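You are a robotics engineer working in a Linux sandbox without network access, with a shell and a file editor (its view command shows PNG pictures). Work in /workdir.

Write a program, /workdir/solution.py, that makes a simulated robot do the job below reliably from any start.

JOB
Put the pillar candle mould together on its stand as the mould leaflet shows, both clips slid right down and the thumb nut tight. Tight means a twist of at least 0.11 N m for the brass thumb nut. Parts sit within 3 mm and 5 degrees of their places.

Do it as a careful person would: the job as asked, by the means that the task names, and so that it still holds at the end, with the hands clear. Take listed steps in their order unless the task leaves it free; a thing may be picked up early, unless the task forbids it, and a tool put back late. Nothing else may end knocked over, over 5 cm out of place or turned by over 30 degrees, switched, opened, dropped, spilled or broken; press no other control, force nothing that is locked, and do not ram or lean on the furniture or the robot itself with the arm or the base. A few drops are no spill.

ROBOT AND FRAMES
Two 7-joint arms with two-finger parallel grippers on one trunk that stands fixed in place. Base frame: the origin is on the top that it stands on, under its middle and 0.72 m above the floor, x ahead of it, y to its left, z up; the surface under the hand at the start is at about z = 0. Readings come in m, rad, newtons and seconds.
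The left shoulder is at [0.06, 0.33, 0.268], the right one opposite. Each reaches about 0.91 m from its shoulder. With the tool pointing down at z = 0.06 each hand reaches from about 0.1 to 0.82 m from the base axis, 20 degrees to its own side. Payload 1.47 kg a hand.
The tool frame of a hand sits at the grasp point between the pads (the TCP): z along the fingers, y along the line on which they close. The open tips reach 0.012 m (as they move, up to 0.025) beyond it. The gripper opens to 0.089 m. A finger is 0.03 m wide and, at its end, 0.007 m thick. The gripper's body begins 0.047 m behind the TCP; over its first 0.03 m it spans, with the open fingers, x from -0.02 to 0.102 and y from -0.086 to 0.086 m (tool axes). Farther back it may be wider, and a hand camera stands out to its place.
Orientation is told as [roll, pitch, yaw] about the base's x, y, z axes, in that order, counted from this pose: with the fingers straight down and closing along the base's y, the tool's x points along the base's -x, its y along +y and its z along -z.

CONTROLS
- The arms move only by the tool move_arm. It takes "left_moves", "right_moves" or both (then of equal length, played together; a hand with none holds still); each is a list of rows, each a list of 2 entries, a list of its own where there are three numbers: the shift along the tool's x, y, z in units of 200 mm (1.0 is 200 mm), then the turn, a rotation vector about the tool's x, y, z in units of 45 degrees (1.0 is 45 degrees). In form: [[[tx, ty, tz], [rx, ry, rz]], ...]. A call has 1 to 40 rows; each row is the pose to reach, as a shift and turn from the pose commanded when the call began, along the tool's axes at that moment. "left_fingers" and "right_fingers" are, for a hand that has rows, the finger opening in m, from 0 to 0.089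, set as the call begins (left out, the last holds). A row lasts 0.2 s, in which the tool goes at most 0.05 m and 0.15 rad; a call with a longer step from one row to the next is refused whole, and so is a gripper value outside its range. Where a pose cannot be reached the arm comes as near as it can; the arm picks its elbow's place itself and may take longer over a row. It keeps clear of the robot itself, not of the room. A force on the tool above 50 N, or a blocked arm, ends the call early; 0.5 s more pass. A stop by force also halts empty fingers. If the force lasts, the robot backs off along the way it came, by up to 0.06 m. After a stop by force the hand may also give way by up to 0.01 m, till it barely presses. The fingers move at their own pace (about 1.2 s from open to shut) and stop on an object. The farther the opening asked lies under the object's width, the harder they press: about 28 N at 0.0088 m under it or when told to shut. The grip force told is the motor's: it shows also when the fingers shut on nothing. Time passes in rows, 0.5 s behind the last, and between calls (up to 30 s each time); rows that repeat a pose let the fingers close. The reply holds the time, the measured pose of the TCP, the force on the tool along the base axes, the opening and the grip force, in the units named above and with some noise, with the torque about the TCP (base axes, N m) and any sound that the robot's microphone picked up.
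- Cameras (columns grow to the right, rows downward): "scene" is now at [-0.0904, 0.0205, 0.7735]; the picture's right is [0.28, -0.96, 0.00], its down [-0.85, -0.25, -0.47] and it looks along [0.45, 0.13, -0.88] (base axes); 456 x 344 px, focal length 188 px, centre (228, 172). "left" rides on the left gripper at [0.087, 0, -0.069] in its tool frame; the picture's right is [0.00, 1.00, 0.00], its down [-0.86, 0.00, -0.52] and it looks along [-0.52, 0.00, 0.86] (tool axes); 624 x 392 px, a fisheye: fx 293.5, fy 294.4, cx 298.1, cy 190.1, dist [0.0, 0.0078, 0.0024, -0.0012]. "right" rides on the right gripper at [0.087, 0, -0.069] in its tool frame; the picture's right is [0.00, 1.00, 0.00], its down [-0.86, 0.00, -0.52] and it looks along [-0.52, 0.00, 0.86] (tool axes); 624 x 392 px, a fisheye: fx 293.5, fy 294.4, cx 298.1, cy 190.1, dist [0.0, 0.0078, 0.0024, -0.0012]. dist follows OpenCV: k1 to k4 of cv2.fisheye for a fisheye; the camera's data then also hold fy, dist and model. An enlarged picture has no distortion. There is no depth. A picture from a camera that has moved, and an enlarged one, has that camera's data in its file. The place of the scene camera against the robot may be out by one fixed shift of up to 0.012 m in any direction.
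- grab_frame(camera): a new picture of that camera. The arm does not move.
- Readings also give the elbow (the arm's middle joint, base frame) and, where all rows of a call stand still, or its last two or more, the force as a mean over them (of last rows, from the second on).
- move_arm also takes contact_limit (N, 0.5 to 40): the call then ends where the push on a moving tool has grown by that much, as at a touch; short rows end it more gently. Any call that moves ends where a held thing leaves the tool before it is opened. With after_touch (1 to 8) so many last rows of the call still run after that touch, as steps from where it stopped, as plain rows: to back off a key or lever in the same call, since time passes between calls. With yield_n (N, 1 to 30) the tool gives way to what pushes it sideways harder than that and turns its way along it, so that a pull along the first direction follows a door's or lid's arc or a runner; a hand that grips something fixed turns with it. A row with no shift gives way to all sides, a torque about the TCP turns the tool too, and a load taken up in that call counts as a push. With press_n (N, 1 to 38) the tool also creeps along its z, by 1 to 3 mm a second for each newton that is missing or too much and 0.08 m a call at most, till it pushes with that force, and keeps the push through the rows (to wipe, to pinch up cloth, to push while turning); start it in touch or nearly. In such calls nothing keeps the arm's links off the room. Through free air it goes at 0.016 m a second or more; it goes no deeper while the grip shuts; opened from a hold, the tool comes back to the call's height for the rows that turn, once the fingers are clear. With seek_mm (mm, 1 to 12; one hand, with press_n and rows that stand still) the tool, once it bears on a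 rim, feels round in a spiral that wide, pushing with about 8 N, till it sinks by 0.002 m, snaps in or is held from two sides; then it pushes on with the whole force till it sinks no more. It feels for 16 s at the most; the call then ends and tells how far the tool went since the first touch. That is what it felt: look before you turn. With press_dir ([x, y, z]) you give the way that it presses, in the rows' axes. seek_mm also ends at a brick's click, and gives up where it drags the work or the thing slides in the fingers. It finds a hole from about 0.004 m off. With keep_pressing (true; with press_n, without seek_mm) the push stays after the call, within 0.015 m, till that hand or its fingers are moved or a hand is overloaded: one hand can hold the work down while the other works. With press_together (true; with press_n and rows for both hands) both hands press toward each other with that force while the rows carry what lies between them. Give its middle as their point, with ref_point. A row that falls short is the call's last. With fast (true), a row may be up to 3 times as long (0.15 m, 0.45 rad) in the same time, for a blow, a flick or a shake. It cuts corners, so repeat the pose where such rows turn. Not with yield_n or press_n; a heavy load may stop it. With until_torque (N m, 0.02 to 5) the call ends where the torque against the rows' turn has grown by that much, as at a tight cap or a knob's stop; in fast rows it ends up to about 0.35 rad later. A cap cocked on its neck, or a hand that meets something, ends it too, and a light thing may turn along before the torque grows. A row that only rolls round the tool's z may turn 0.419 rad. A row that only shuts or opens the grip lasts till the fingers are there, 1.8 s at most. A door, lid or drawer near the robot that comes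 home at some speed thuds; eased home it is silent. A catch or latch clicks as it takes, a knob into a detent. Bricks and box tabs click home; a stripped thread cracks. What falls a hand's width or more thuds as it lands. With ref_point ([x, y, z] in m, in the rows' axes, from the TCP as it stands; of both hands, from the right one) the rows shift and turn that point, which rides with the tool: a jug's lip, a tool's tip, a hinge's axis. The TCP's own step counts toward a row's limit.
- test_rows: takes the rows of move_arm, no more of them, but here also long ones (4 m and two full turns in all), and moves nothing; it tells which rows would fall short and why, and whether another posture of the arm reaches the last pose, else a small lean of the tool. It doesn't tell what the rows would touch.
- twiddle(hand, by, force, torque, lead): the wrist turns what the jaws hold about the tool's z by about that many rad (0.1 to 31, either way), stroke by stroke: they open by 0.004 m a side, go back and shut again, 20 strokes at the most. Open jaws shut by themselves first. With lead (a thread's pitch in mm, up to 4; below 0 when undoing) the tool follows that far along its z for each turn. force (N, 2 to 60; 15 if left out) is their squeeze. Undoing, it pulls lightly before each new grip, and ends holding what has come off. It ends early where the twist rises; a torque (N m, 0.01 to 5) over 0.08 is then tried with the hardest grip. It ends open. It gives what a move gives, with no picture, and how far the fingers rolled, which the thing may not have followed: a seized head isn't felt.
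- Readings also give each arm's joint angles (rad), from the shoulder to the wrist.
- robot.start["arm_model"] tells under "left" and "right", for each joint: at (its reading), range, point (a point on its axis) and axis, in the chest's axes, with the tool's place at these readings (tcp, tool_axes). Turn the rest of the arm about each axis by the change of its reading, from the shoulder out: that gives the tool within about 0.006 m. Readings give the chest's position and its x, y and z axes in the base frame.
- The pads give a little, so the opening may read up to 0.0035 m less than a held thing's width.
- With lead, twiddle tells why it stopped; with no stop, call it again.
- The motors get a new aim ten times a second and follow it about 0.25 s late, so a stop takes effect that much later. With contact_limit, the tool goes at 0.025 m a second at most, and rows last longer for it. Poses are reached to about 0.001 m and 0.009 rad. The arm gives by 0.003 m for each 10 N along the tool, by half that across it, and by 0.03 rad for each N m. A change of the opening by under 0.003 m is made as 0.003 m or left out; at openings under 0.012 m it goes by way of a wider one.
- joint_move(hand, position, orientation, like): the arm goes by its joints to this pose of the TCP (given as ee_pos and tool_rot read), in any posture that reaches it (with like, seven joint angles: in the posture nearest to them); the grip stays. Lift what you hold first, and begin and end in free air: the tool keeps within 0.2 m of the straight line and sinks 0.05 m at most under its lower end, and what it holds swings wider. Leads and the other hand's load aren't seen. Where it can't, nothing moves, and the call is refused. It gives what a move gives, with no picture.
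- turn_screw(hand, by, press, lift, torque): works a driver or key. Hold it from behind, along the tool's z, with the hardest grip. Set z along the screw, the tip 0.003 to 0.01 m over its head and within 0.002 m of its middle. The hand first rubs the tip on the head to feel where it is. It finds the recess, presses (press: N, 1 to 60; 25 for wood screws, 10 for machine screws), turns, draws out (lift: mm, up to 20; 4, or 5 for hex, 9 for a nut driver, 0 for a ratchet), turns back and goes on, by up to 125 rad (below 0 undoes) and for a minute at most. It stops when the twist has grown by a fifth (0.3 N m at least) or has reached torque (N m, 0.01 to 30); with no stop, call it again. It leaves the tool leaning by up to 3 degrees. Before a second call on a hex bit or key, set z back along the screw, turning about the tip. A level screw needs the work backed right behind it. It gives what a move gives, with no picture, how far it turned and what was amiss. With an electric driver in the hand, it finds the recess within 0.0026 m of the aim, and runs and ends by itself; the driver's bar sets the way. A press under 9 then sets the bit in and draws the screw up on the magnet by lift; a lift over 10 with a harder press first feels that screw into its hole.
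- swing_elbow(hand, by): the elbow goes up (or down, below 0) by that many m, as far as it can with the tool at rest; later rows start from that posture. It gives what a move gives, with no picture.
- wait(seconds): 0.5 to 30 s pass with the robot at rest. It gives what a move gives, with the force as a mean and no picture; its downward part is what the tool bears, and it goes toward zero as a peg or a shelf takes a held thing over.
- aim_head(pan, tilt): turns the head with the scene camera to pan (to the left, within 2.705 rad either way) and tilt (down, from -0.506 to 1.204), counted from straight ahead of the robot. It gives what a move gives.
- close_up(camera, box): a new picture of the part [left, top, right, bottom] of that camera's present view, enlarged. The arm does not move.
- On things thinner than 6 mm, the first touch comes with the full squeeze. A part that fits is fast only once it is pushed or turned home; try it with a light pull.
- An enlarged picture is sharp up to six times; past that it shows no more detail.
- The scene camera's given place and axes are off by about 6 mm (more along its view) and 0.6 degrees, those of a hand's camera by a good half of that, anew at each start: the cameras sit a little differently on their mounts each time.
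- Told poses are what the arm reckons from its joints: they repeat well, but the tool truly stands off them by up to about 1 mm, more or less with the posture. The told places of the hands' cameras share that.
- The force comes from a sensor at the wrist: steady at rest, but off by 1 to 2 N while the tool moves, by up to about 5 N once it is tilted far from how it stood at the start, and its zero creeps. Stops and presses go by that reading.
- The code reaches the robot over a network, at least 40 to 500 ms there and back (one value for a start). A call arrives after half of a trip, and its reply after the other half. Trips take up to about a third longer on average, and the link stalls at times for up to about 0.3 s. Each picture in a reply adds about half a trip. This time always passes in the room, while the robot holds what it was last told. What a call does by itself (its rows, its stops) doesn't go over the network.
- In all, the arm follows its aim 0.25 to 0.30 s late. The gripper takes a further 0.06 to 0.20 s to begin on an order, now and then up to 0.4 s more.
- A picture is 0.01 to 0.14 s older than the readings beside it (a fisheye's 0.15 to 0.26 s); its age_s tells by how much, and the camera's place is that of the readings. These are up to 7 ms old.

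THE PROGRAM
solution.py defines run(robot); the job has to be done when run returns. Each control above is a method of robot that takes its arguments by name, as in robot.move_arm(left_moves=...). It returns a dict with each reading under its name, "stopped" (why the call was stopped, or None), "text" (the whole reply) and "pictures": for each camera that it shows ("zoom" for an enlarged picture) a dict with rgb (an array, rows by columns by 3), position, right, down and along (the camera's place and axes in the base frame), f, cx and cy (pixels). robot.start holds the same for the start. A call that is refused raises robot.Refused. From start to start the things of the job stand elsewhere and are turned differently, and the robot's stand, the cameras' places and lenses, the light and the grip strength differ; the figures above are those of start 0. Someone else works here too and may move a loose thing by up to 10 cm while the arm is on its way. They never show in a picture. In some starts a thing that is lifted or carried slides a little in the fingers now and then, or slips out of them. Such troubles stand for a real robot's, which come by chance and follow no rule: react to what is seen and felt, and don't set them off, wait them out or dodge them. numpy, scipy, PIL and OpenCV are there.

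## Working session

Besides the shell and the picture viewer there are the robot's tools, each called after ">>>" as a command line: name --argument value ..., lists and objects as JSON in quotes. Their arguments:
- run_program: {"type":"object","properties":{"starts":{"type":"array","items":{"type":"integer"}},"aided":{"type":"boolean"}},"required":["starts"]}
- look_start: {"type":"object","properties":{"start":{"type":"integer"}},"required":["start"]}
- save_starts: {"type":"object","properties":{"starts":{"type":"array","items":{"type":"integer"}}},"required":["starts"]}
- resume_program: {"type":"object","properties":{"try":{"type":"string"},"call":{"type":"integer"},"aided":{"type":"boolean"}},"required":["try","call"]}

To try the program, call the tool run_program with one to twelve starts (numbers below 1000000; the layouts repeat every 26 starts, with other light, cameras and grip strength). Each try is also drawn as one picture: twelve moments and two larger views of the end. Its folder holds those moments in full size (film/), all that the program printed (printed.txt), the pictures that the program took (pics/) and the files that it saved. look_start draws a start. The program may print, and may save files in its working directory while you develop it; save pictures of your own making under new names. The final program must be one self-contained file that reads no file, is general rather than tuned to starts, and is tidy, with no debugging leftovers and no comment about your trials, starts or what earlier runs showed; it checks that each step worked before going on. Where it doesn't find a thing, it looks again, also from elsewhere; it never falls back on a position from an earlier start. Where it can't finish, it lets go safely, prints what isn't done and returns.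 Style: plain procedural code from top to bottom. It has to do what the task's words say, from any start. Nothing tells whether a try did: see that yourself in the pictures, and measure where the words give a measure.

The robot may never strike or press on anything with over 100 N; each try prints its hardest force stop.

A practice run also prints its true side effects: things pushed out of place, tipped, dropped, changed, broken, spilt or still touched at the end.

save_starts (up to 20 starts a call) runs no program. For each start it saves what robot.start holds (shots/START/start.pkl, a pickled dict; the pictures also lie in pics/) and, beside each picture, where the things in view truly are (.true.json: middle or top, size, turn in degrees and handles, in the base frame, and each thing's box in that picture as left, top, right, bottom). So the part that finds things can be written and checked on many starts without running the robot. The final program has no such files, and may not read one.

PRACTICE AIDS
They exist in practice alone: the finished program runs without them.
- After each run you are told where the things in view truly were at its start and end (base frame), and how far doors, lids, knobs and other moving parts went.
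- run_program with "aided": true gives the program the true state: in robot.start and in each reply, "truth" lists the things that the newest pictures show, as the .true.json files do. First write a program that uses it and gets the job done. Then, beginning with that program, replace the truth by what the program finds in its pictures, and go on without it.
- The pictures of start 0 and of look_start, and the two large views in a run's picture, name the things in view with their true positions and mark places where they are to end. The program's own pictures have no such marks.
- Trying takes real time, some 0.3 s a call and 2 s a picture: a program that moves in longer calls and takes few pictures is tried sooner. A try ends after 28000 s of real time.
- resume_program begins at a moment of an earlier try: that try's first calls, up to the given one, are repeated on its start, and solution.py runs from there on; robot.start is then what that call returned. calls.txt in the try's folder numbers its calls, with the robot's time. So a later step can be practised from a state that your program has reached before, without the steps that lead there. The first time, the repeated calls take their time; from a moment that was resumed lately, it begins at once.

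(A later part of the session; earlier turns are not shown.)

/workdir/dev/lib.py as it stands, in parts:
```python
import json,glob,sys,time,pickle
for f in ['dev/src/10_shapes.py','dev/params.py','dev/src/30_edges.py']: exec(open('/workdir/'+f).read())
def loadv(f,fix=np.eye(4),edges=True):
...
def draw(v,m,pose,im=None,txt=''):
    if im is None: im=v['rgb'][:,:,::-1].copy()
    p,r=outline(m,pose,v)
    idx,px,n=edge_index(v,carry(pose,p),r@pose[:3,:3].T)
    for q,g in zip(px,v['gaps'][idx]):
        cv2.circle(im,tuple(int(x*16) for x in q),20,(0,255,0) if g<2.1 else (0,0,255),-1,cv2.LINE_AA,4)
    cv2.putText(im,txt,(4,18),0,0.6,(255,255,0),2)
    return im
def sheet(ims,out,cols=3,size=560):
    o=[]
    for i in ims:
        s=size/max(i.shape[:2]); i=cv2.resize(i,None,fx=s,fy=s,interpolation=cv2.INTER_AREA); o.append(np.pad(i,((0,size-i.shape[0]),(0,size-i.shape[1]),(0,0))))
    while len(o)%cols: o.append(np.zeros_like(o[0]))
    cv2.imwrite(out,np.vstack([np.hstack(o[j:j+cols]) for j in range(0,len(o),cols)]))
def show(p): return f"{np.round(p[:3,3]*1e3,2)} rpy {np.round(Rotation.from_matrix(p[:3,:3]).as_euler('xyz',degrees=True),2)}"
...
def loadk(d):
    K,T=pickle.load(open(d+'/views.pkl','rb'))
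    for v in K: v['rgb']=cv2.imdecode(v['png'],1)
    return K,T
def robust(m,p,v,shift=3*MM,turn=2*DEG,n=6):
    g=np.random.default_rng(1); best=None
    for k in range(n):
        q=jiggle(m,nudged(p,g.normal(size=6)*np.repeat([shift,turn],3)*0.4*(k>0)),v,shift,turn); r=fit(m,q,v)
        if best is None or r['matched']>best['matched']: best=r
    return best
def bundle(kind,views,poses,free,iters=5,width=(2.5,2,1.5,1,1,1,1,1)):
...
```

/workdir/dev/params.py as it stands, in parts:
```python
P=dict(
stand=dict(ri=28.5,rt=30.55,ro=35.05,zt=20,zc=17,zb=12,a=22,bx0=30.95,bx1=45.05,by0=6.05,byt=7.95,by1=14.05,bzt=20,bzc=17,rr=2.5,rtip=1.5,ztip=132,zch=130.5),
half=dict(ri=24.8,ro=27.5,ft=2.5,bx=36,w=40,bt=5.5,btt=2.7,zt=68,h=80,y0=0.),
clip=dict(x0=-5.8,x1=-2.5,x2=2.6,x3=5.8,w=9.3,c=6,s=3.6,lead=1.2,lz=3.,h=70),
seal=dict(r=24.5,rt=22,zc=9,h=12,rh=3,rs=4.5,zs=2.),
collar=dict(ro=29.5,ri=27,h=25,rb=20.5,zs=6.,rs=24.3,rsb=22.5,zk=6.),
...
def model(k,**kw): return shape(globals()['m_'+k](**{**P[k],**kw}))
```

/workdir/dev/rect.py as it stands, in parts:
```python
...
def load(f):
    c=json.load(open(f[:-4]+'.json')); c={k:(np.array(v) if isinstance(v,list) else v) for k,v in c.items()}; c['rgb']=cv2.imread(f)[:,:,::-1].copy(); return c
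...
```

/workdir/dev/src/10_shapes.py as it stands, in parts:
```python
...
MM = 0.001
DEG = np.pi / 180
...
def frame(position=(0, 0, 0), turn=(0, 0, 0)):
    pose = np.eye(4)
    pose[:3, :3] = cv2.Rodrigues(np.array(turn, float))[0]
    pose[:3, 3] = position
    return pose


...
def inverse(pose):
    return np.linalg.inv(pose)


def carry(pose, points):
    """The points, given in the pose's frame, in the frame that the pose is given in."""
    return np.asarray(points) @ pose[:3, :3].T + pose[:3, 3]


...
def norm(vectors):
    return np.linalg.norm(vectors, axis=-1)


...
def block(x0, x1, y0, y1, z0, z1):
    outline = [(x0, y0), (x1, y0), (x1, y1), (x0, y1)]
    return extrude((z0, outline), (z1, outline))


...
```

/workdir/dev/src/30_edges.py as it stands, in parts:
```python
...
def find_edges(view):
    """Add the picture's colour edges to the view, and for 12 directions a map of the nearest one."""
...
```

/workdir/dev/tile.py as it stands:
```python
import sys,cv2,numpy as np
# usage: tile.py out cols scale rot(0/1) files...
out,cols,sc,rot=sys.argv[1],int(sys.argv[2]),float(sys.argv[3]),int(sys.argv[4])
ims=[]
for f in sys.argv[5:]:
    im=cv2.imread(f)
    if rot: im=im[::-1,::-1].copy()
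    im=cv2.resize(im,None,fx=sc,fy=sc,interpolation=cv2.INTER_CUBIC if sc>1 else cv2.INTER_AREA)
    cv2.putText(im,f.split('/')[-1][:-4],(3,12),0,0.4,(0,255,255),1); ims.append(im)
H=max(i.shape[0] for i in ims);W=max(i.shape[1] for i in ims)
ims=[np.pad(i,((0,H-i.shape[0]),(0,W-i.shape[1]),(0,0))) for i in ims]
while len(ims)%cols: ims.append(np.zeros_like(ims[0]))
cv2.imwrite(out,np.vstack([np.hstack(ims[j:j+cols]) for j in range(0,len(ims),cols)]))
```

View /workdir/dev/a.png

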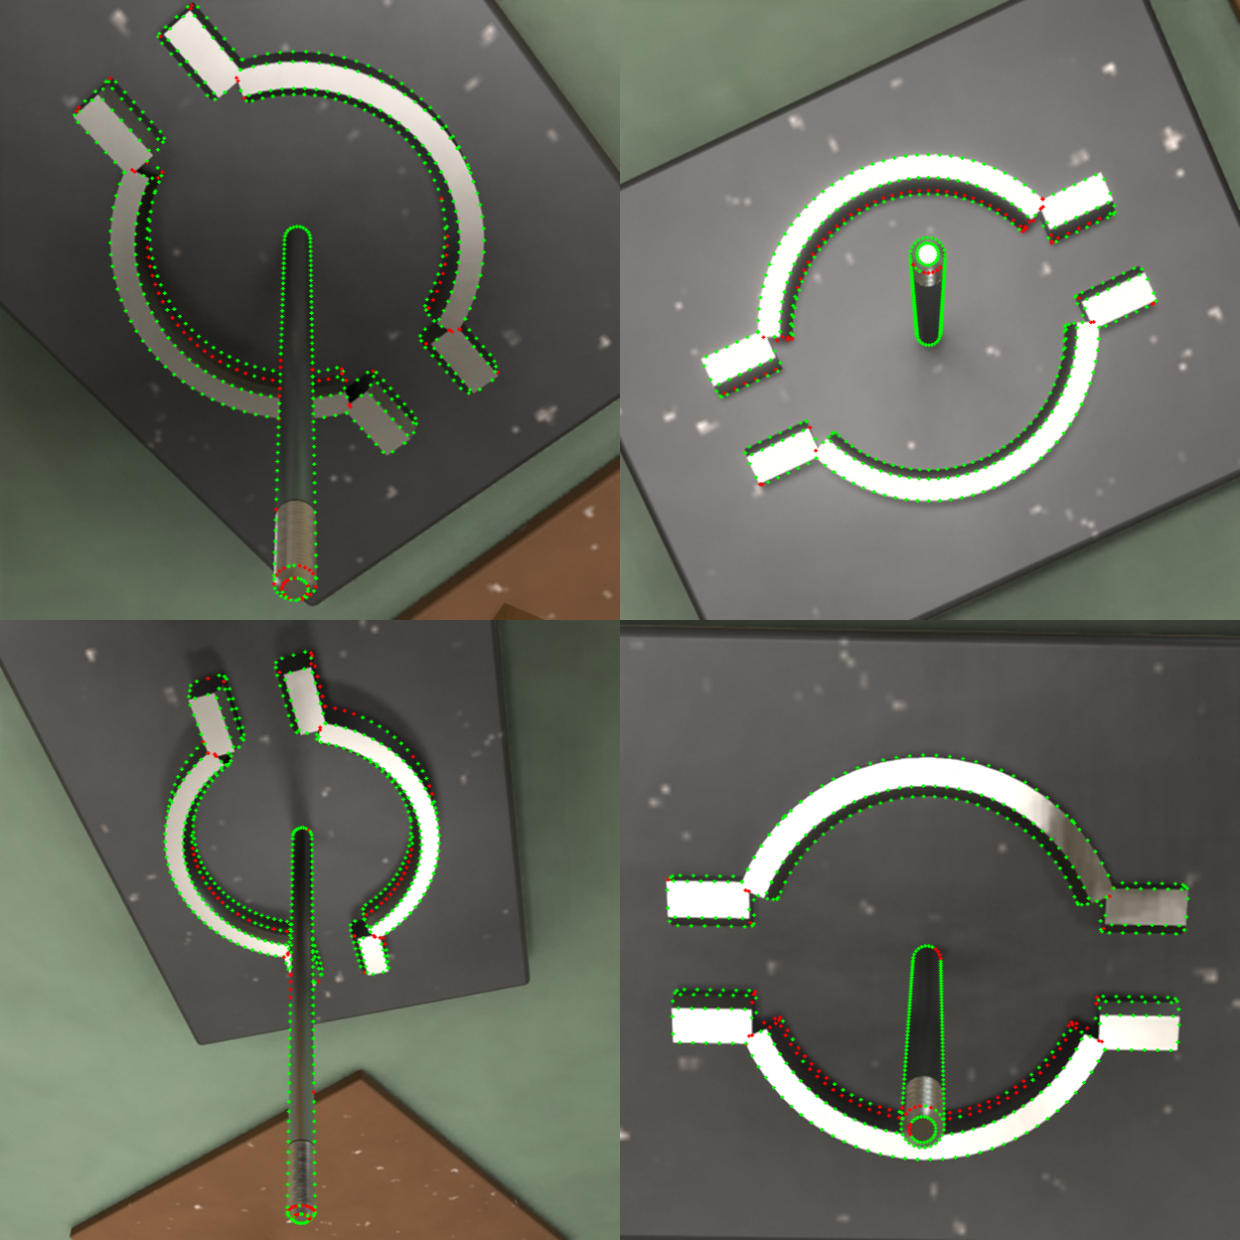

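```bash
cd /workdir && python3 - <<'E'
import re
s=open('dev/params.py').read()
s=re.sub(r"stand=dict\(.*?\),\n","stand=dict(ri=28.5,rt=30.5,ro=35.0,zt=22,zc=19,zb=14,a=22,bx0=31,bx1=45,by0=6,byt=8,by1=14,bzt=22,bzc=19,rr=2.5,rtip=1.5,ztip=132,zch=130.8),\n",s,count=1)
open('dev/params.py','w').write(s)
E
ls -d runs/009* runs/008* | xargs -n 7 -P 2 python3 dev/t3.py
cat > dev/t4.py <<'E'
exec(open('dev/lib.py').read())
import os
KIND={'red rubber seal':'seal','mould half':'half','blue mould clip':'clip','yellow pouring collar':'collar','centring bar':'bar','brass thumb nut':'nut','mould stand':'stand'}
kind=sys.argv[1]; fixed=sys.argv[2].split(',')
V=[];Q=[]; m=model(kind)
def box_triangles(boxes):
    return np.vstack([vertices[faces] for vertices, faces in (block(*box.T.ravel() / MM) for box in boxes)])
for d in sorted(glob.glob('runs/009*')):
    K,T=loadk(d)
    for v in K:
        t=v.get('truth')
        if v['tag']=='near' and KIND[t['name']]==kind and t['tilt']==0 and os.path.exists(d+'/mount_'+v['hand']+'.npy') and len(V)<12:
            v['pose']=v['told']@np.load(d+'/mount_'+v['hand']+'.npy'); find_edges(v)
            p=frame([*t['centre'][:2],t['foot_top_z'][0]],t['yaw']*DEG*Z)
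            if kind=='half': p=p@frame((0,-13.7*MM,0))
            if kind=='clip': v['screens']=np.vstack([v['screens'],carry(p,box_triangles(np.array([[[-20,-20,0],[-7,20,18]],[[7,-20,0],[20,20,18]],[[-20,-20,0],[20,-10.5,18]],[[-20,10.5,0],[20,20,18]]])*MM))])
            r=robust(m,p,v,1.5*MM,1*DEG); print(d[-2:],round(r['matched'],2),show(inverse(p)@r['pose']))
            V.append(v); Q.append(r['pose'])
free=[k for k in P[kind] if k not in fixed]
for k in range(2): bundle(kind,V,Q,free,6)
for v,q in zip(V,Q): print(show(q),v['truth']['centre'],v['truth']['foot_top_z'])
m=model(kind); sheet([draw(v,m,q) for v,q in list(zip(V,Q))[:6]],'dev/a.png',3,520)
E
python3 dev/t4.py half w,h,y0
```

```text
40 left [0.85 0.84 0.85 0.83] [-1.6 -0.2 -2.6] [ 0.06 -0.13 -0.08] [234.73 -39.95   0.11] -89.97 [0.12 0.05 0.09 0.1  0.07 0.04]
40 right [0.83 0.9  0.83 0.85] [ 2.8 -1.6  1.3] [ 0.04  0.08 -0.05] [234.49 -40.07   0.09] -89.97 [0.15 0.17 0.22 0.12 0.11 0.14]
41 left [0.82 0.84 0.83 0.81] [ 2.3  3.2 -4.5] [-0.15  0.46 -0.1 ] [234.63 -38.93  -0.24] -89.71 [0.28 0.35 0.81 0.11 0.29 0.21]
41 right [0.81 0.88 0.82 0.84] [0.9 2.  0.1] [-0.16 -0.22  0.08] [234.27 -39.83   0.04] -89.97 [0.09 0.14 0.26 0.1  0.12 0.08]
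runs/009_start43 left few []
43 right [0.81 0.83 0.82 0.81] [-1.3 -0.3 -3. ] [-0.09 -0.48 -0.13] [ 234.67 -440.02    0.11] -89.92 [0.09 0.08 0.22 0.11 0.09 0.14]
45 left [0.81 0.83 0.82 0.78] [-0.3  1.   0.3] [-0.25  0.01  0.13] [234.93 -39.87   0.16] -90.01 [0.14 0.16 0.11 0.09 0.13 0.15]
45 right [0.81 0.88 0.82 0.85] [ 3.2 -1.4 -1.9] [ 0.16 -0.06  0.25] [234.85 -39.8    0.04] -90.03 [0.06 0.11 0.39 0.07 0.09 0.11]
47 left [0.84 0.84 0.85 0.83] [0.7 0.2 4.2] [0.39 0.25 0.1 ] [235.24 -38.7   -0.1 ] -90.28 [0.2  0.27 0.46 0.1  0.18 0.16]
47 right [0.8  0.88 0.83 0.83] [-0.5  0.4 -1.7] [ 0.05  0.19 -0.  ] [234.87 -39.89   0.03] -90.0 [0.11 0.07 0.49 0.09 0.18 0.12]
48 left [0.81 0.85 0.83 0.79] [-0.1 -2.8  1.5] [0.16 0.18 0.12] [184.56   9.66   0.19] -89.94 [0.23 0.11 0.23 0.15 0.18 0.05]
48 right [0.8  0.86 0.8  0.83] [-0.9  1.2  1.1] [ 0.17  0.23 -0.22] [185.23   9.82   0.13] -89.87 [0.12 0.17 0.24 0.14 0.16 0.08]
18 left [0.83 0.86 0.86 0.81] [ 0.2 -2.1  5.3] [0.04 0.2  0.09] [235.55 -90.69   0.04] -89.98 [0.1  0.08 0.2  0.05 0.14 0.12]
18 right [0.85 0.87 0.81 0.88] [-2.7  2.1 -5.7] [-0.17 -0.08  0.07] [235.15 -89.79   0.06] -89.92 [0.08 0.16 0.18 0.1  0.07 0.04]
t2 left [0.84 0.88 0.86 0.81] [-1.   0.9 -4. ] [-0.14  0.08  0.04] [235.72 -39.68   0.03] -89.94 [0.08 0.12 0.18 0.04 0.14 0.05]
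t2 right [0.83 0.84 0.81 0.87] [-2.7  0.6  0.1] [ 0.26 -0.07  0.36] [235.42 -40.07   0.16] -89.98 [0.22 0.23 0.15 0.09 0.08 0.13]
runs/008_start7 left few []
t7 right [0.83 0.87 0.85 0.83] [-4.5  1.1 -6.4] [-0.05  0.08 -0.05] [ 184.99 -389.65   -0.01] -90.11 [0.15 0.06 0.08 0.06 0.09 0.14]
26 left [0.83 0.84 0.82 0.81] [ 0.8 -1.   2.6] [ 0.11  0.22 -0.01] [234.91 -39.93   0.09] -89.93 [0.05 0.15 0.07 0.11 0.11 0.06]
26 right [0.81 0.88 0.81 0.84] [-1.  -1.9 -0.3] [-0.12  0.22 -0.25] [234.96 -39.64   0.21] -90.01 [0.13 0.17 0.25 0.16 0.13 0.08]
27 left [0.82 0.85 0.81 0.79] [-5.6  0.1  0.2] [0.12 0.03 0.03] [184.39  10.26  -0.04] -89.87 [0.03 0.11 0.09 0.21 0.1  0.09]
27 right [0.8  0.88 0.82 0.84] [-2.2 -1.4 -2.6] [ 0.25 -0.1  -0.17] [184.56  10.17   0.13] -89.97 [0.09 0.05 0.18 0.13 0.2  0.05]
32 left [0.84 0.86 0.85 0.8 ] [ 0.9  2.  -0.5] [-0.03  0.06  0.22] [235.15 -40.14   0.1 ] -90.12 [0.07 0.05 0.15 0.07 0.1  0.09]
32 right [0.85 0.9  0.85 0.87] [-0.8  0.6 -2. ] [ 0.4  -0.36  0.25] [236.28 -39.75  -0.01] -90.16 [0.24 0.27 0.29 0.12 0.1  0.14]
34 left [0.82 0.83 0.83 0.81] [-0.2  3.   5.5] [-0.    0.16 -0.12] [284.5  -89.44   0.12] -89.89 [0.17 0.15 0.13 0.19 0.16 0.14]
34 right [0.84 0.89 0.83 0.87] [-3.8  2.   0.3] [0.12 0.01 0.13] [284.43 -89.75   0.12] -89.92 [0.07 0.16 0.32 0.13 0.11 0.02]
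26 0.83 [0.07 0.47 0.23] rpy [ 0.45 -0.2  -0.46]
26 0.83 [-0.36  0.83  0.77] rpy [-0.09  0.03 -0.17]
27 0.81 [ 0.36 -0.34  0.48] rpy [-0.28 -0.05  0.49]
27 0.83 [ 0.54 -0.03  1.85] rpy [-0.5   0.21  0.85]
32 0.74 [0.31 0.24 0.01] rpy [ 0.14 -0.09 -0.76]
40 0.81 [0.1  0.57 0.75] rpy [ 0.07  0.06 -0.2 ]
41 0.85 [ 0.2  -0.81  0.16] rpy [-0.33 -0.1   0.38]
43 0.78 [-1.01 -0.01  0.72] rpy [ 0.18  0.12 -0.23]
43 0.79 [-0.    0.26  0.57] rpy [-0.34 -0.02  0.29]
45 0.8 [-0.31 -0.26  0.37] rpy [0.35 0.02 0.12]
45 0.65 [ 0.15 -0.08  0.19] rpy [-0.09 -0.2   0.33]
47 0.87 [ 0.84 -1.24  0.64] rpy [ 0.06 -0.04 -1.08]
half [0.88 0.91 0.86 0.95 0.79 0.89 0.92 0.88 0.87 0.86 0.72 0.92] {'ri': 24.696, 'ro': 27.757, 'ft': 2.689, 'bx': 35.939, 'w': 40, 'bt': 5.363, 'btt': 2.886, 'zt': 72.007, 'h': 80, 'y0': 0.0} sd [0.01 0.01 0.03 0.02 0.02 0.03 0.38]
half [0.88 0.91 0.89 0.95 0.79 0.89 0.93 0.88 0.88 0.86 0.74 0.93] {'ri': 24.701, 'ro': 27.764, 'ft': 2.706, 'bx': 35.94, 'w': 40, 'bt': 5.362, 'btt': 2.858, 'zt': 73.806, 'h': 80, 'y0': 0.0} sd [0.01 0.01 0.03 0.02 0.02 0.03 0.15]
[188.05 333.54   0.23] rpy [ 0.52 -0.33 82.36] [0.175, 0.335, 0.04] [0.0, 0.08]
[298.97 216.15   6.12] rpy [  0.04   0.03 -79.55] [0.312, 0.218, 0.046] [0.006, 0.086]
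[166.82 426.78   5.97] rpy [  -0.26   -0.34 -139.65] [0.177, 0.417, 0.046] [0.006, 0.086]
[230.59 371.28   6.81] rpy [ -0.35   0.16 -87.96] [0.245, 0.372, 0.046] [0.006, 0.086]
[241.3  344.07   5.86] rpy [  0.22  -0.1  110.17] [0.229, 0.339, 0.046] [0.006, 0.086]
[267.79 233.22   6.59] rpy [ 0.07  0.01 62.85] [0.256, 0.239, 0.046] [0.006, 0.086]
[227.65 256.94   5.86] rpy [ -0.36  -0.22 174.26] [0.227, 0.242, 0.046] [0.006, 0.086]
[181.24 -41.32   6.38] rpy [   0.08   -0.04 -125.38] [0.192, -0.05, 0.046] [0.006, 0.086]
[317.99 -48.59   6.47] rpy [ -0.18  -0.12 171.44] [0.316, -0.062, 0.046] [0.006, 0.086]
[193.67 386.38   6.16] rpy [  0.29  -0.02 165.98] [0.19, 0.373, 0.046] [0.006, 0.086]
[325.5  354.21   6.02] rpy [ 0.19  0.32 98.5 ] [0.312, 0.353, 0.046] [0.006, 0.086]
[195.19 382.24   6.77] rpy [   0.07   -0.08 -165.04] [0.2, 0.368, 0.046] [0.006, 0.086]
```

View /workdir/dev/a.png

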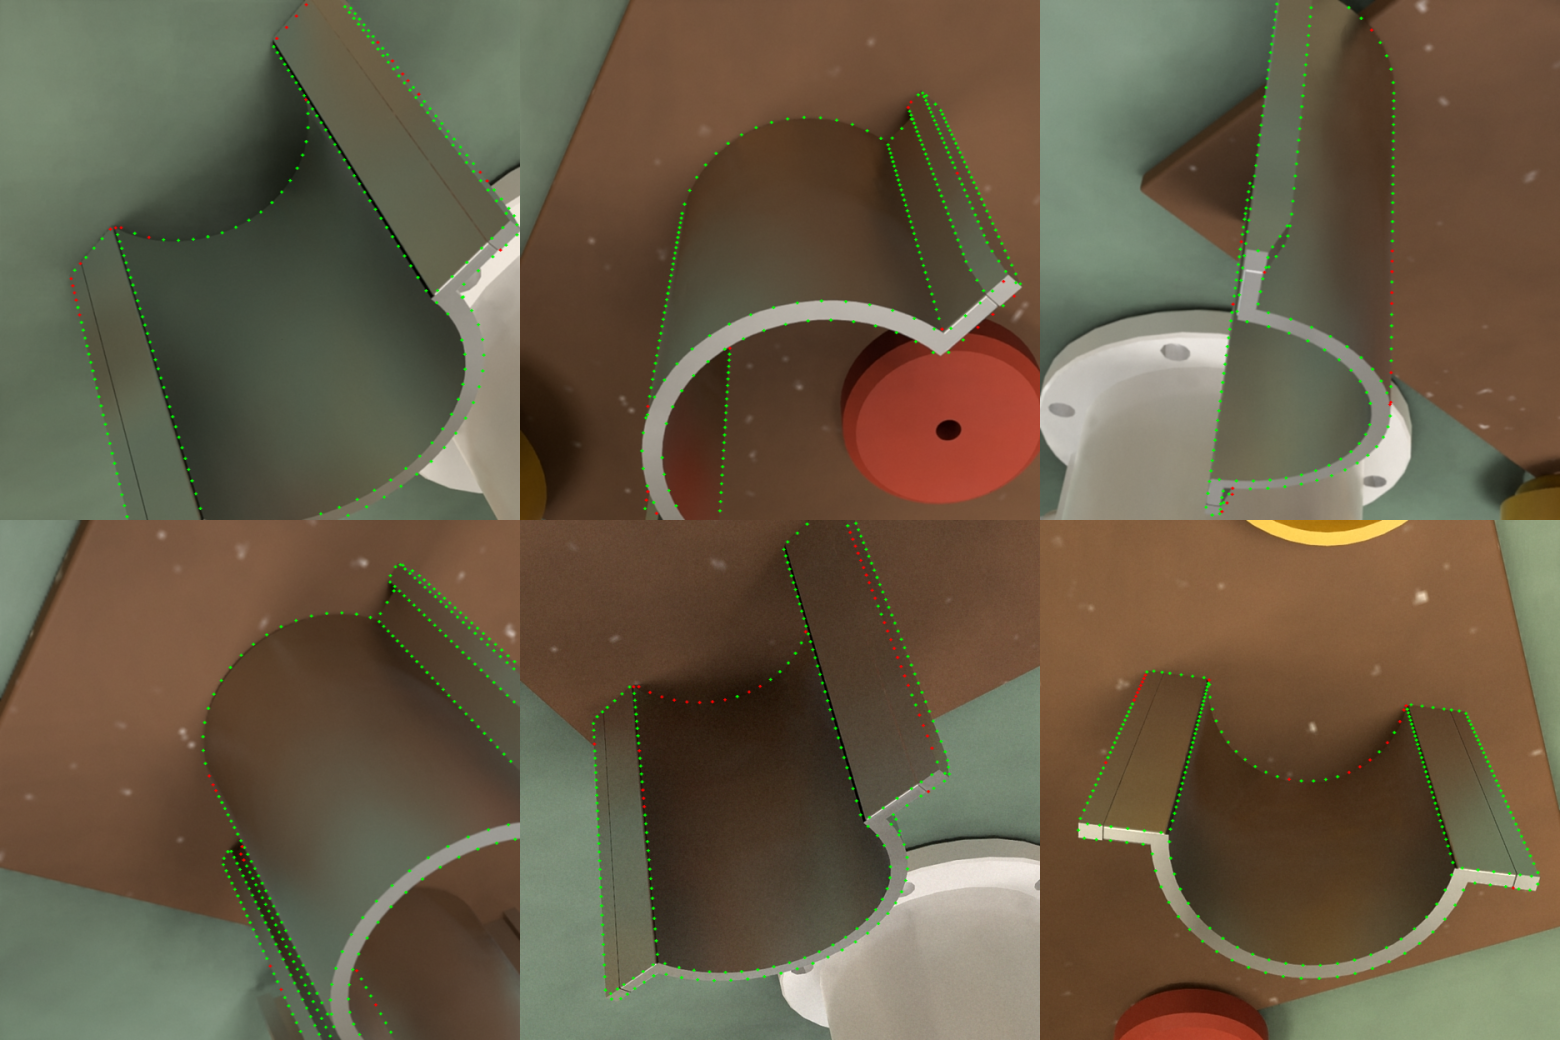

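```bash
cd /workdir && sed -i 's/^half=dict.*/half=dict(ri=25,ro=28,ft=3.1,bx=36,w=40,bt=5.8,btt=3.2,zt=74,h=80,y0=0.4),/' dev/params.py && sed -i "s#'dev/a.png',3,520#'dev/f_'+kind+'.png',3,420#; s/^for v,q in zip(V,Q): print.*/print(np.round([q[2,3]*1e3-v['truth']['foot_top_z'][0]*1e3 for v,q in zip(V,Q)],2))/; s/; print(d\[-2:\],round(r\['matched'\],2),show(inverse(p)@r\['pose'\]))//" dev/t4.py && (python3 dev/t4.py half w,h; python3 dev/t4.py seal r; python3 dev/t4.py nut r) & 
cd /workdir; sleep 1; python3 dev/t4.py clip h,x3; python3 dev/t4.py collar ro,zk; python3 dev/t4.py bar l; wait; python3 dev/tile.py dev/a.png 1 1 0 dev/f_clip.png dev/f_collar.png;  python3 dev/tile.py dev/b.png 1 1 0 dev/f_nut.png dev/f_bar.png
```

```text
clip [0.81 0.88 0.88 0.91 0.94 0.93 0.92 0.91 0.86 0.94 0.92 0.89] {'x0': -5.877, 'x1': -2.428, 'x2': 2.799, 'x3': 5.8, 'w': 9.469, 'c': 6.139, 's': 3.744, 'lead': 1.204, 'lz': 2.037, 'h': 70} sd [0.12 0.09 0.04 0.09 0.06 0.04 0.03 0.06]
clip [0.8  0.88 0.88 0.91 0.95 0.93 0.92 0.92 0.86 0.93 0.92 0.9 ] {'x0': -5.876, 'x1': -2.427, 'x2': 2.809, 'x3': 5.8, 'w': 9.467, 'c': 6.138, 's': 3.743, 'lead': 1.204, 'lz': 2.037, 'h': 70} sd [0.12 0.09 0.04 0.09 0.06 0.04 0.03 0.06]
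[ 2.38  0.28  0.45 -0.08 -0.37 -0.11 -0.47  0.17  0.84  0.09  0.61  0.01]
half [0.83 0.94 0.89 0.93 0.79 0.82 0.96 0.78 0.91 0.83 0.75 0.94] {'ri': 24.848, 'ro': 27.9, 'ft': 3.045, 'bx': 35.951, 'w': 40, 'bt': 5.557, 'btt': 3.073, 'zt': 73.785, 'h': 80, 'y0': 0.243} sd [0.01 0.02 0.03 0.02 0.03 0.04 0.15 0.02]
half [0.79 0.95 0.89 0.94 0.79 0.85 0.96 0.82 0.9  0.82 0.75 0.93] {'ri': 24.8, 'ro': 27.864, 'ft': 2.973, 'bx': 35.945, 'w': 40, 'bt': 5.515, 'btt': 3.035, 'zt': 73.818, 'h': 80, 'y0': 0.211} sd [0.01 0.02 0.03 0.02 0.03 0.04 0.15 0.02]
[1.1  0.36 0.28 0.73 0.14 0.65 0.16 0.43 0.37 0.35 0.15 0.97]
collar [0.96 0.96 0.96 0.98] {'ro': 29.5, 'ri': 26.922, 'h': 24.927, 'rb': 20.46, 'zs': 6.909, 'rs': 24.3, 'rsb': 22.5, 'zk': 6.0} sd [0.01 0.08 0.03 0.08 1.   1.  ]
collar [0.96 0.96 0.96 0.98] {'ro': 29.5, 'ri': 26.922, 'h': 24.927, 'rb': 20.46, 'zs': 6.909, 'rs': 24.3, 'rsb': 22.5, 'zk': 6.0} sd [0.01 0.08 0.03 0.08 1.   1.  ]
[ 0.29  0.05 -0.16  0.14]
seal [0.96 0.96 0.96 0.96 0.95 0.96 0.97 0.99] {'r': 24.5, 'rt': 21.593, 'zc': 8.945, 'h': 12.0, 'rh': 2.927, 'rs': 4.5, 'zs': 2.221} sd [0.01 0.03 0.03 0.01 1.   0.16]
seal [0.96 0.95 0.96 0.96 0.94 0.95 0.97 0.99] {'r': 24.5, 'rt': 21.593, 'zc': 8.949, 'h': 12.004, 'rh': 2.927, 'rs': 4.5, 'zs': 2.48} sd [0.01 0.03 0.03 0.01 1.   0.16]
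[-0.86 -0.87 -0.21 -0.4  -0.96 -0.88 -0.67 -0.17]
bar [0.94 0.93 0.97 0.98 0.98 0.89 0.92 0.98] {'l': 38, 'w': 8.041, 'h': 10.04, 'rh': 2.91, 'rs': 4.3, 'zs': 1.209} sd [0.01 0.07 0.01 1.   0.11]
bar [0.94 0.93 0.97 0.98 0.98 0.89 0.92 0.98] {'l': 38, 'w': 8.041, 'h': 10.04, 'rh': 2.909, 'rs': 4.3, 'zs': 1.209} sd [0.01 0.07 0.01 1.   0.11]
[-0.18 -0.33 -0.11 -0.02 -0.1  -0.15 -0.84 -0.11]
nut [0.91 0.94 0.93 0.93 0.95 0.94 0.94 0.91] {'r': 13, 'rt': 11.996, 'c': 1.035, 'h': 11.991, 'rh': 2.798} sd [0.01 0.02 0.04 0.01]
nut [0.91 0.95 0.92 0.93 0.95 0.93 0.93 0.91] {'r': 13, 'rt': 11.996, 'c': 1.038, 'h': 11.993, 'rh': 2.799} sd [0.01 0.02 0.04 0.01]
[1.2  0.35 0.85 0.58 0.54 0.76 0.28 0.52]
```

View /workdir/dev/a.png

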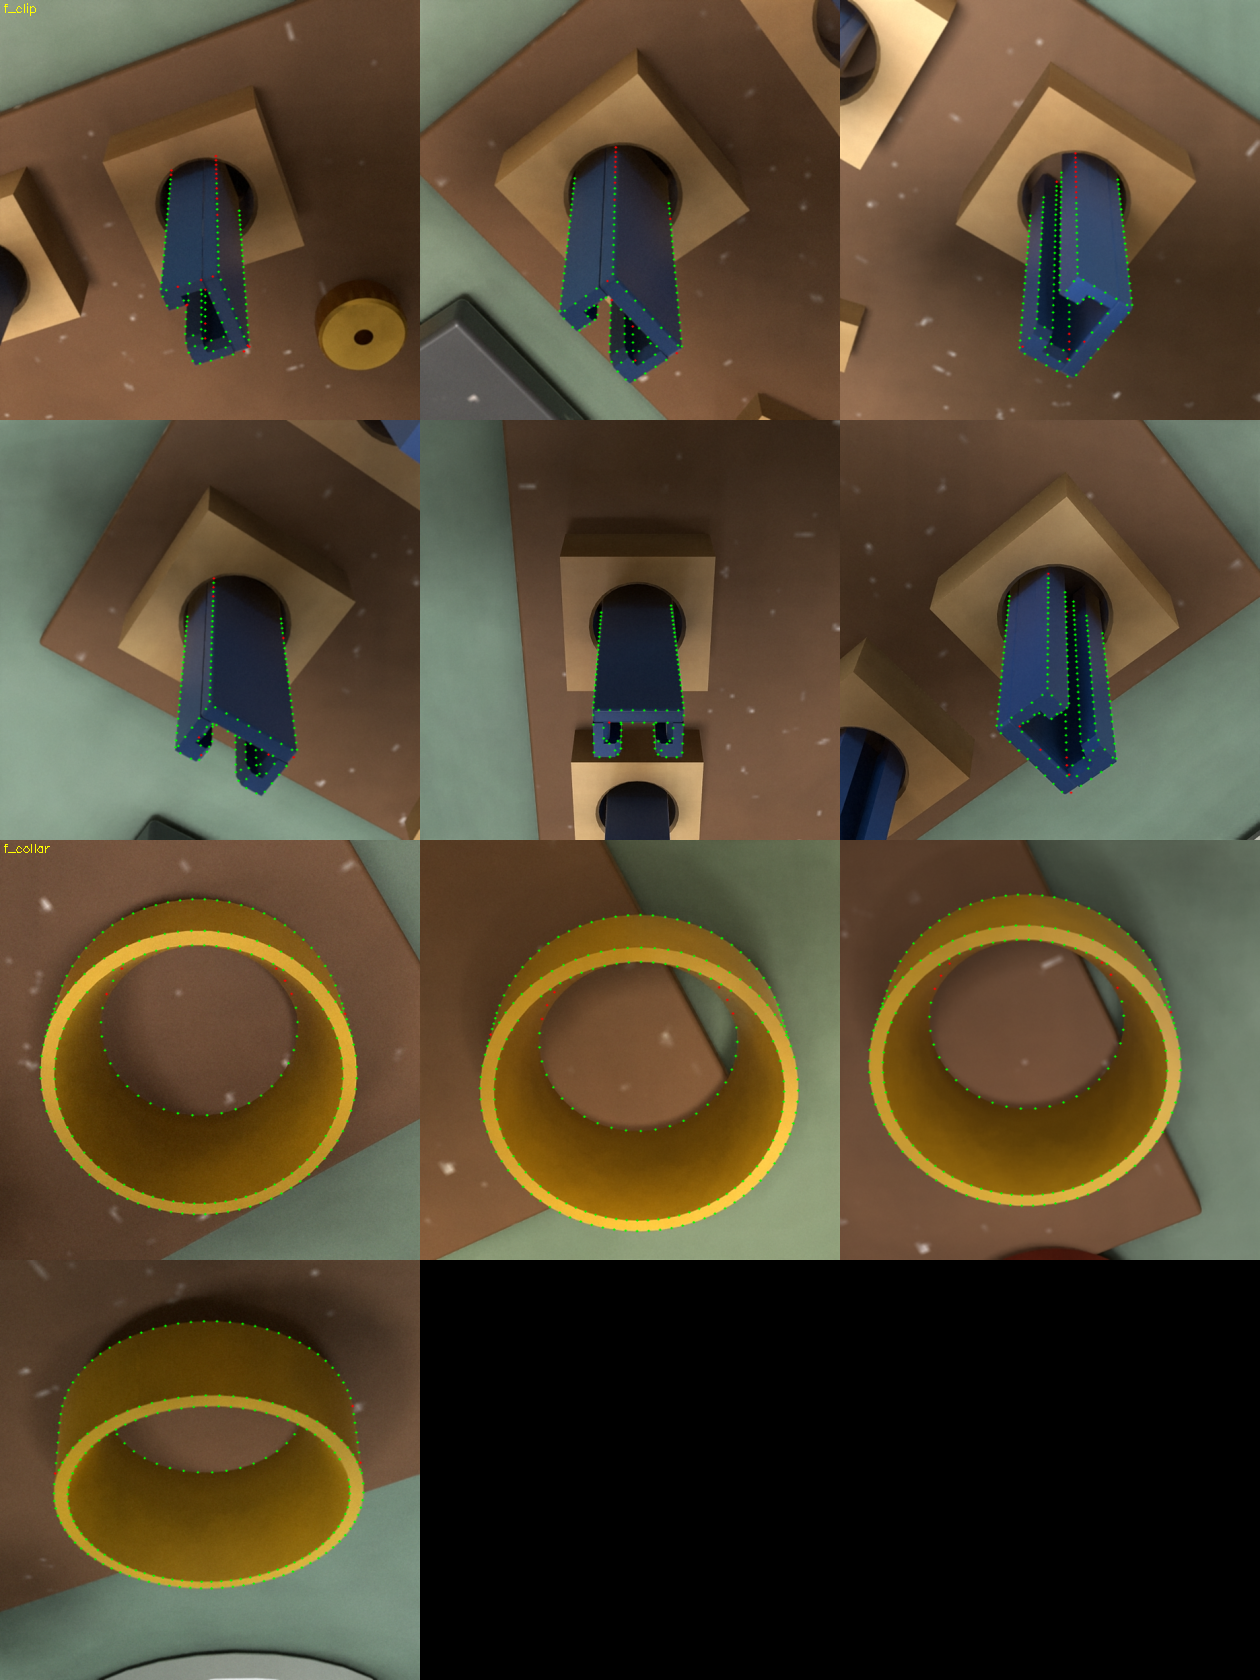

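View /workdir/dev/b.png

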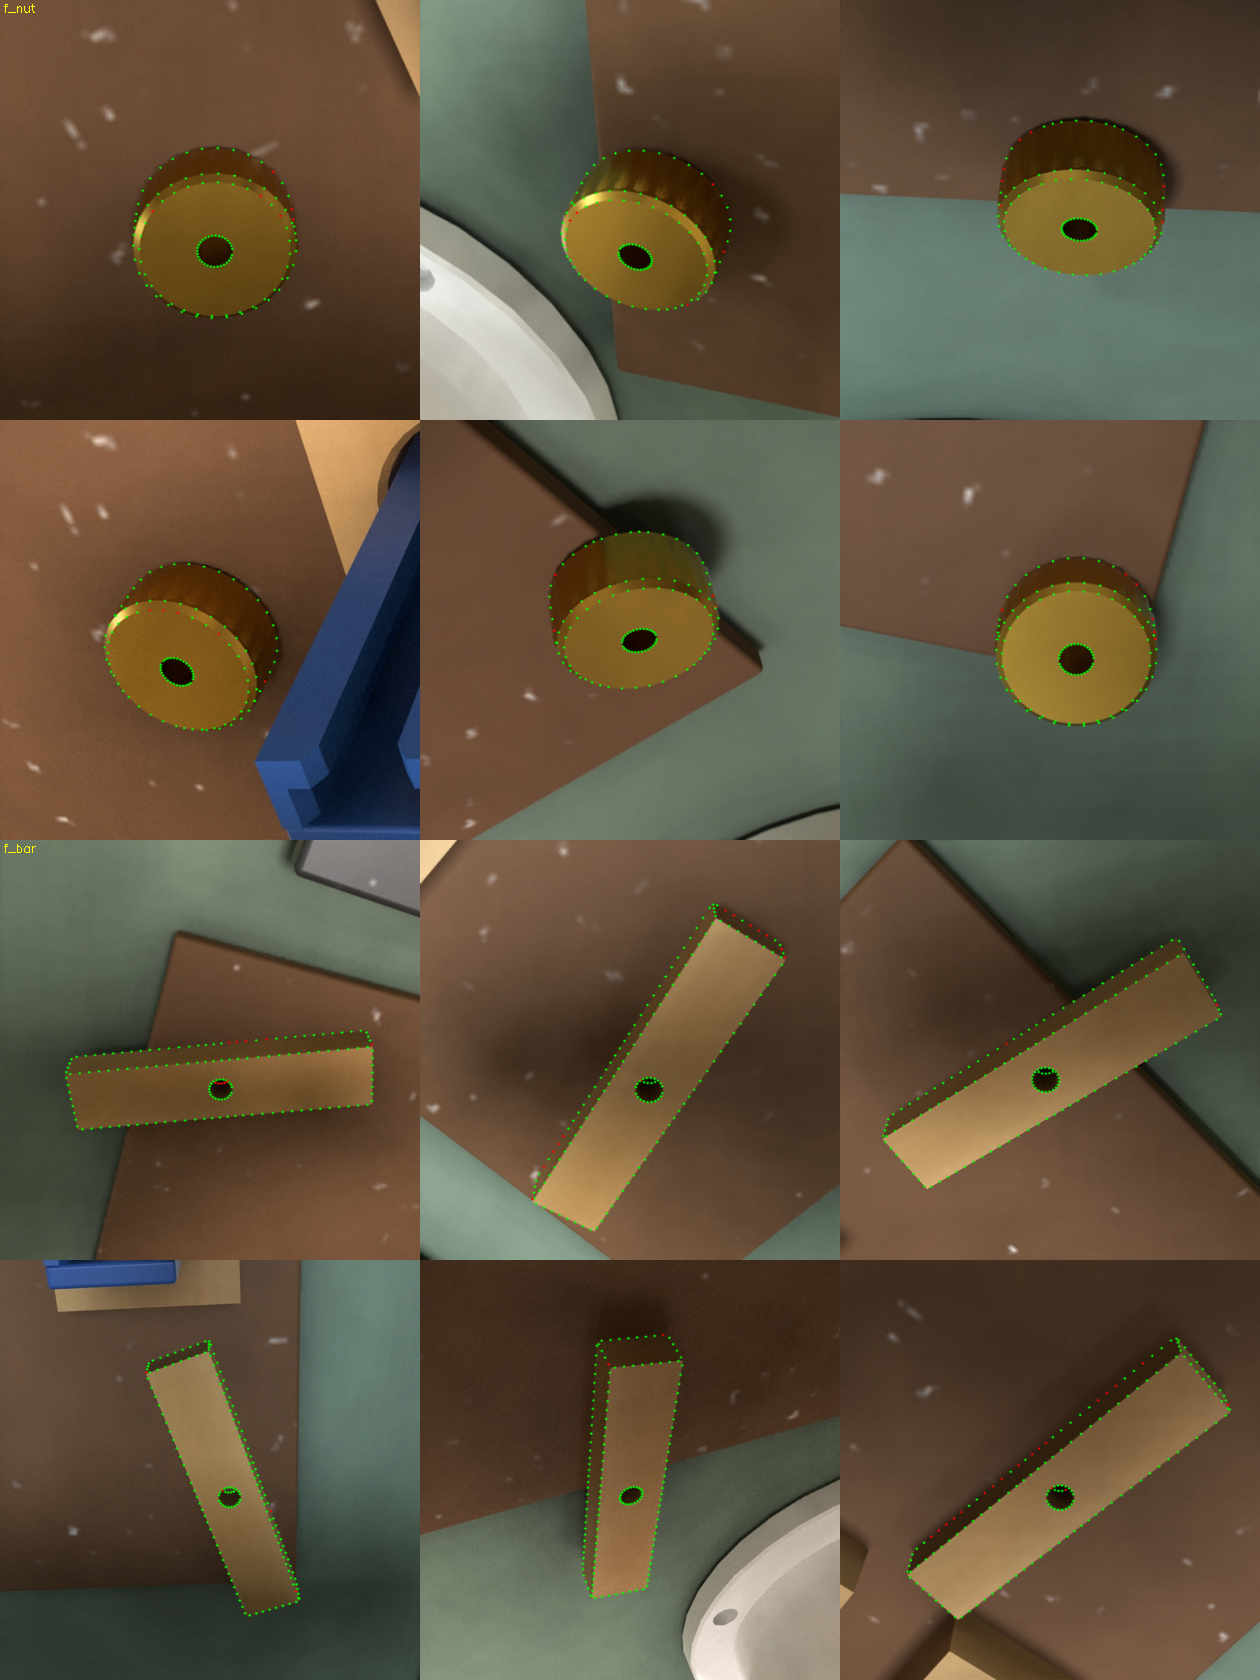

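```bash
cd /workdir && python3 - <<'E'
import pickle,numpy as np
np.set_printoptions(suppress=True,linewidth=200,precision=4)
s=pickle.load(open('shots/0/start.pkl','rb'))
for h in ('left','right'):
    m=s['arm_model'][h]; print(m.keys()); print(m['range'])
    P=np.array(m['point']);A=np.array(m['axis']); print(np.c_[P,A]); print(m['tcp'])
    print(np.linalg.norm(P[3]-P[1]),np.linalg.norm(P[5]-P[3]),np.linalg.norm(P[5]-m['tcp']))
print([k for k in s])
E
python3 - <<'E'
exec(open('/workdir/dev/lib.py').read())
ims=[]
for d in ('runs/008_start2','runs/009_start40'):
    K,T=loadk('/workdir/'+d)
    ims+=[v['rgb'][:,:,::-1] for v in K if v['tag']=='survey']
cv2.imwrite('/workdir/dev/a.png',np.vstack([np.hstack(ims[i:i+3]) for i in range(0,12,3)]))
E
```

```text
dict_keys(['at', 'range', 'point', 'axis', 'slides', 'tcp', 'tool_axes'])
[[-3.05433, 3.05433], [-2.02458, 2.05949], [-3.05433, 3.05433], [-0.05236, 3.15905], [-3.05433, 3.05433], [-1.65806, 3.10669], [-3.05433, 3.05433]]
[[ 0.06    0.33    0.      0.      0.     -1.    ]
 [ 0.06    0.33    0.      0.4822  0.8761  0.    ]
 [ 0.0691  0.325   0.2929 -0.031   0.0171 -0.9994]
 [ 0.1124  0.2953  0.291   0.5653  0.8249 -0.0035]
 [ 0.3968  0.1001  0.2256 -0.7557  0.5196  0.3985]
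 [ 0.3968  0.1001  0.2256  0.5666  0.824   0.0001]
 [ 0.4593  0.0571  0.1285  0.0009 -0.0007  1.    ]]
[0.4592, 0.0572, -0.0213]
0.2977093381135365 0.35108910549887473 0.25825138915405665
dict_keys(['at', 'range', 'point', 'axis', 'slides', 'tcp', 'tool_axes'])
[[-3.05433, 3.05433], [-2.02458, 2.05949], [-3.05433, 3.05433], [-0.05236, 3.15905], [-3.05433, 3.05433], [-1.65806, 3.10669], [-3.05433, 3.05433]]
[[ 0.06   -0.33    0.      0.      0.      1.    ]
 [ 0.06   -0.33    0.      0.8459  0.5334  0.    ]
 [-0.0309 -0.1859  0.2384 -0.3101  0.4917  0.8137]
 [ 0.0173 -0.1895  0.259   0.248   0.8681 -0.4301]
 [ 0.3481 -0.3018  0.2231  0.8688 -0.3956 -0.2976]
 [ 0.3481 -0.3018  0.2231  0.4144  0.9101  0.    ]
 [ 0.4173 -0.3333  0.1261  0.0003 -0.0001 -1.    ]]
[0.4174, -0.3333, -0.0237]
0.29773232945046463 0.3511819186689429 0.2582730725414479
['stopped', 'text', 'time_s', 'left_ee_pos', 'left_tool_rot', 'left_contact_force', 'left_moment', 'left_opening', 'left_grip_force', 'left_joint angles', 'left_elbow', 'right_ee_pos', 'right_tool_rot', 'right_contact_force', 'right_moment', 'right_opening', 'right_grip_force', 'right_joint angles', 'right_elbow', 'chest position', 'chest axes', 'head pan, tilt', 'pictures', 'arm_model']
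```

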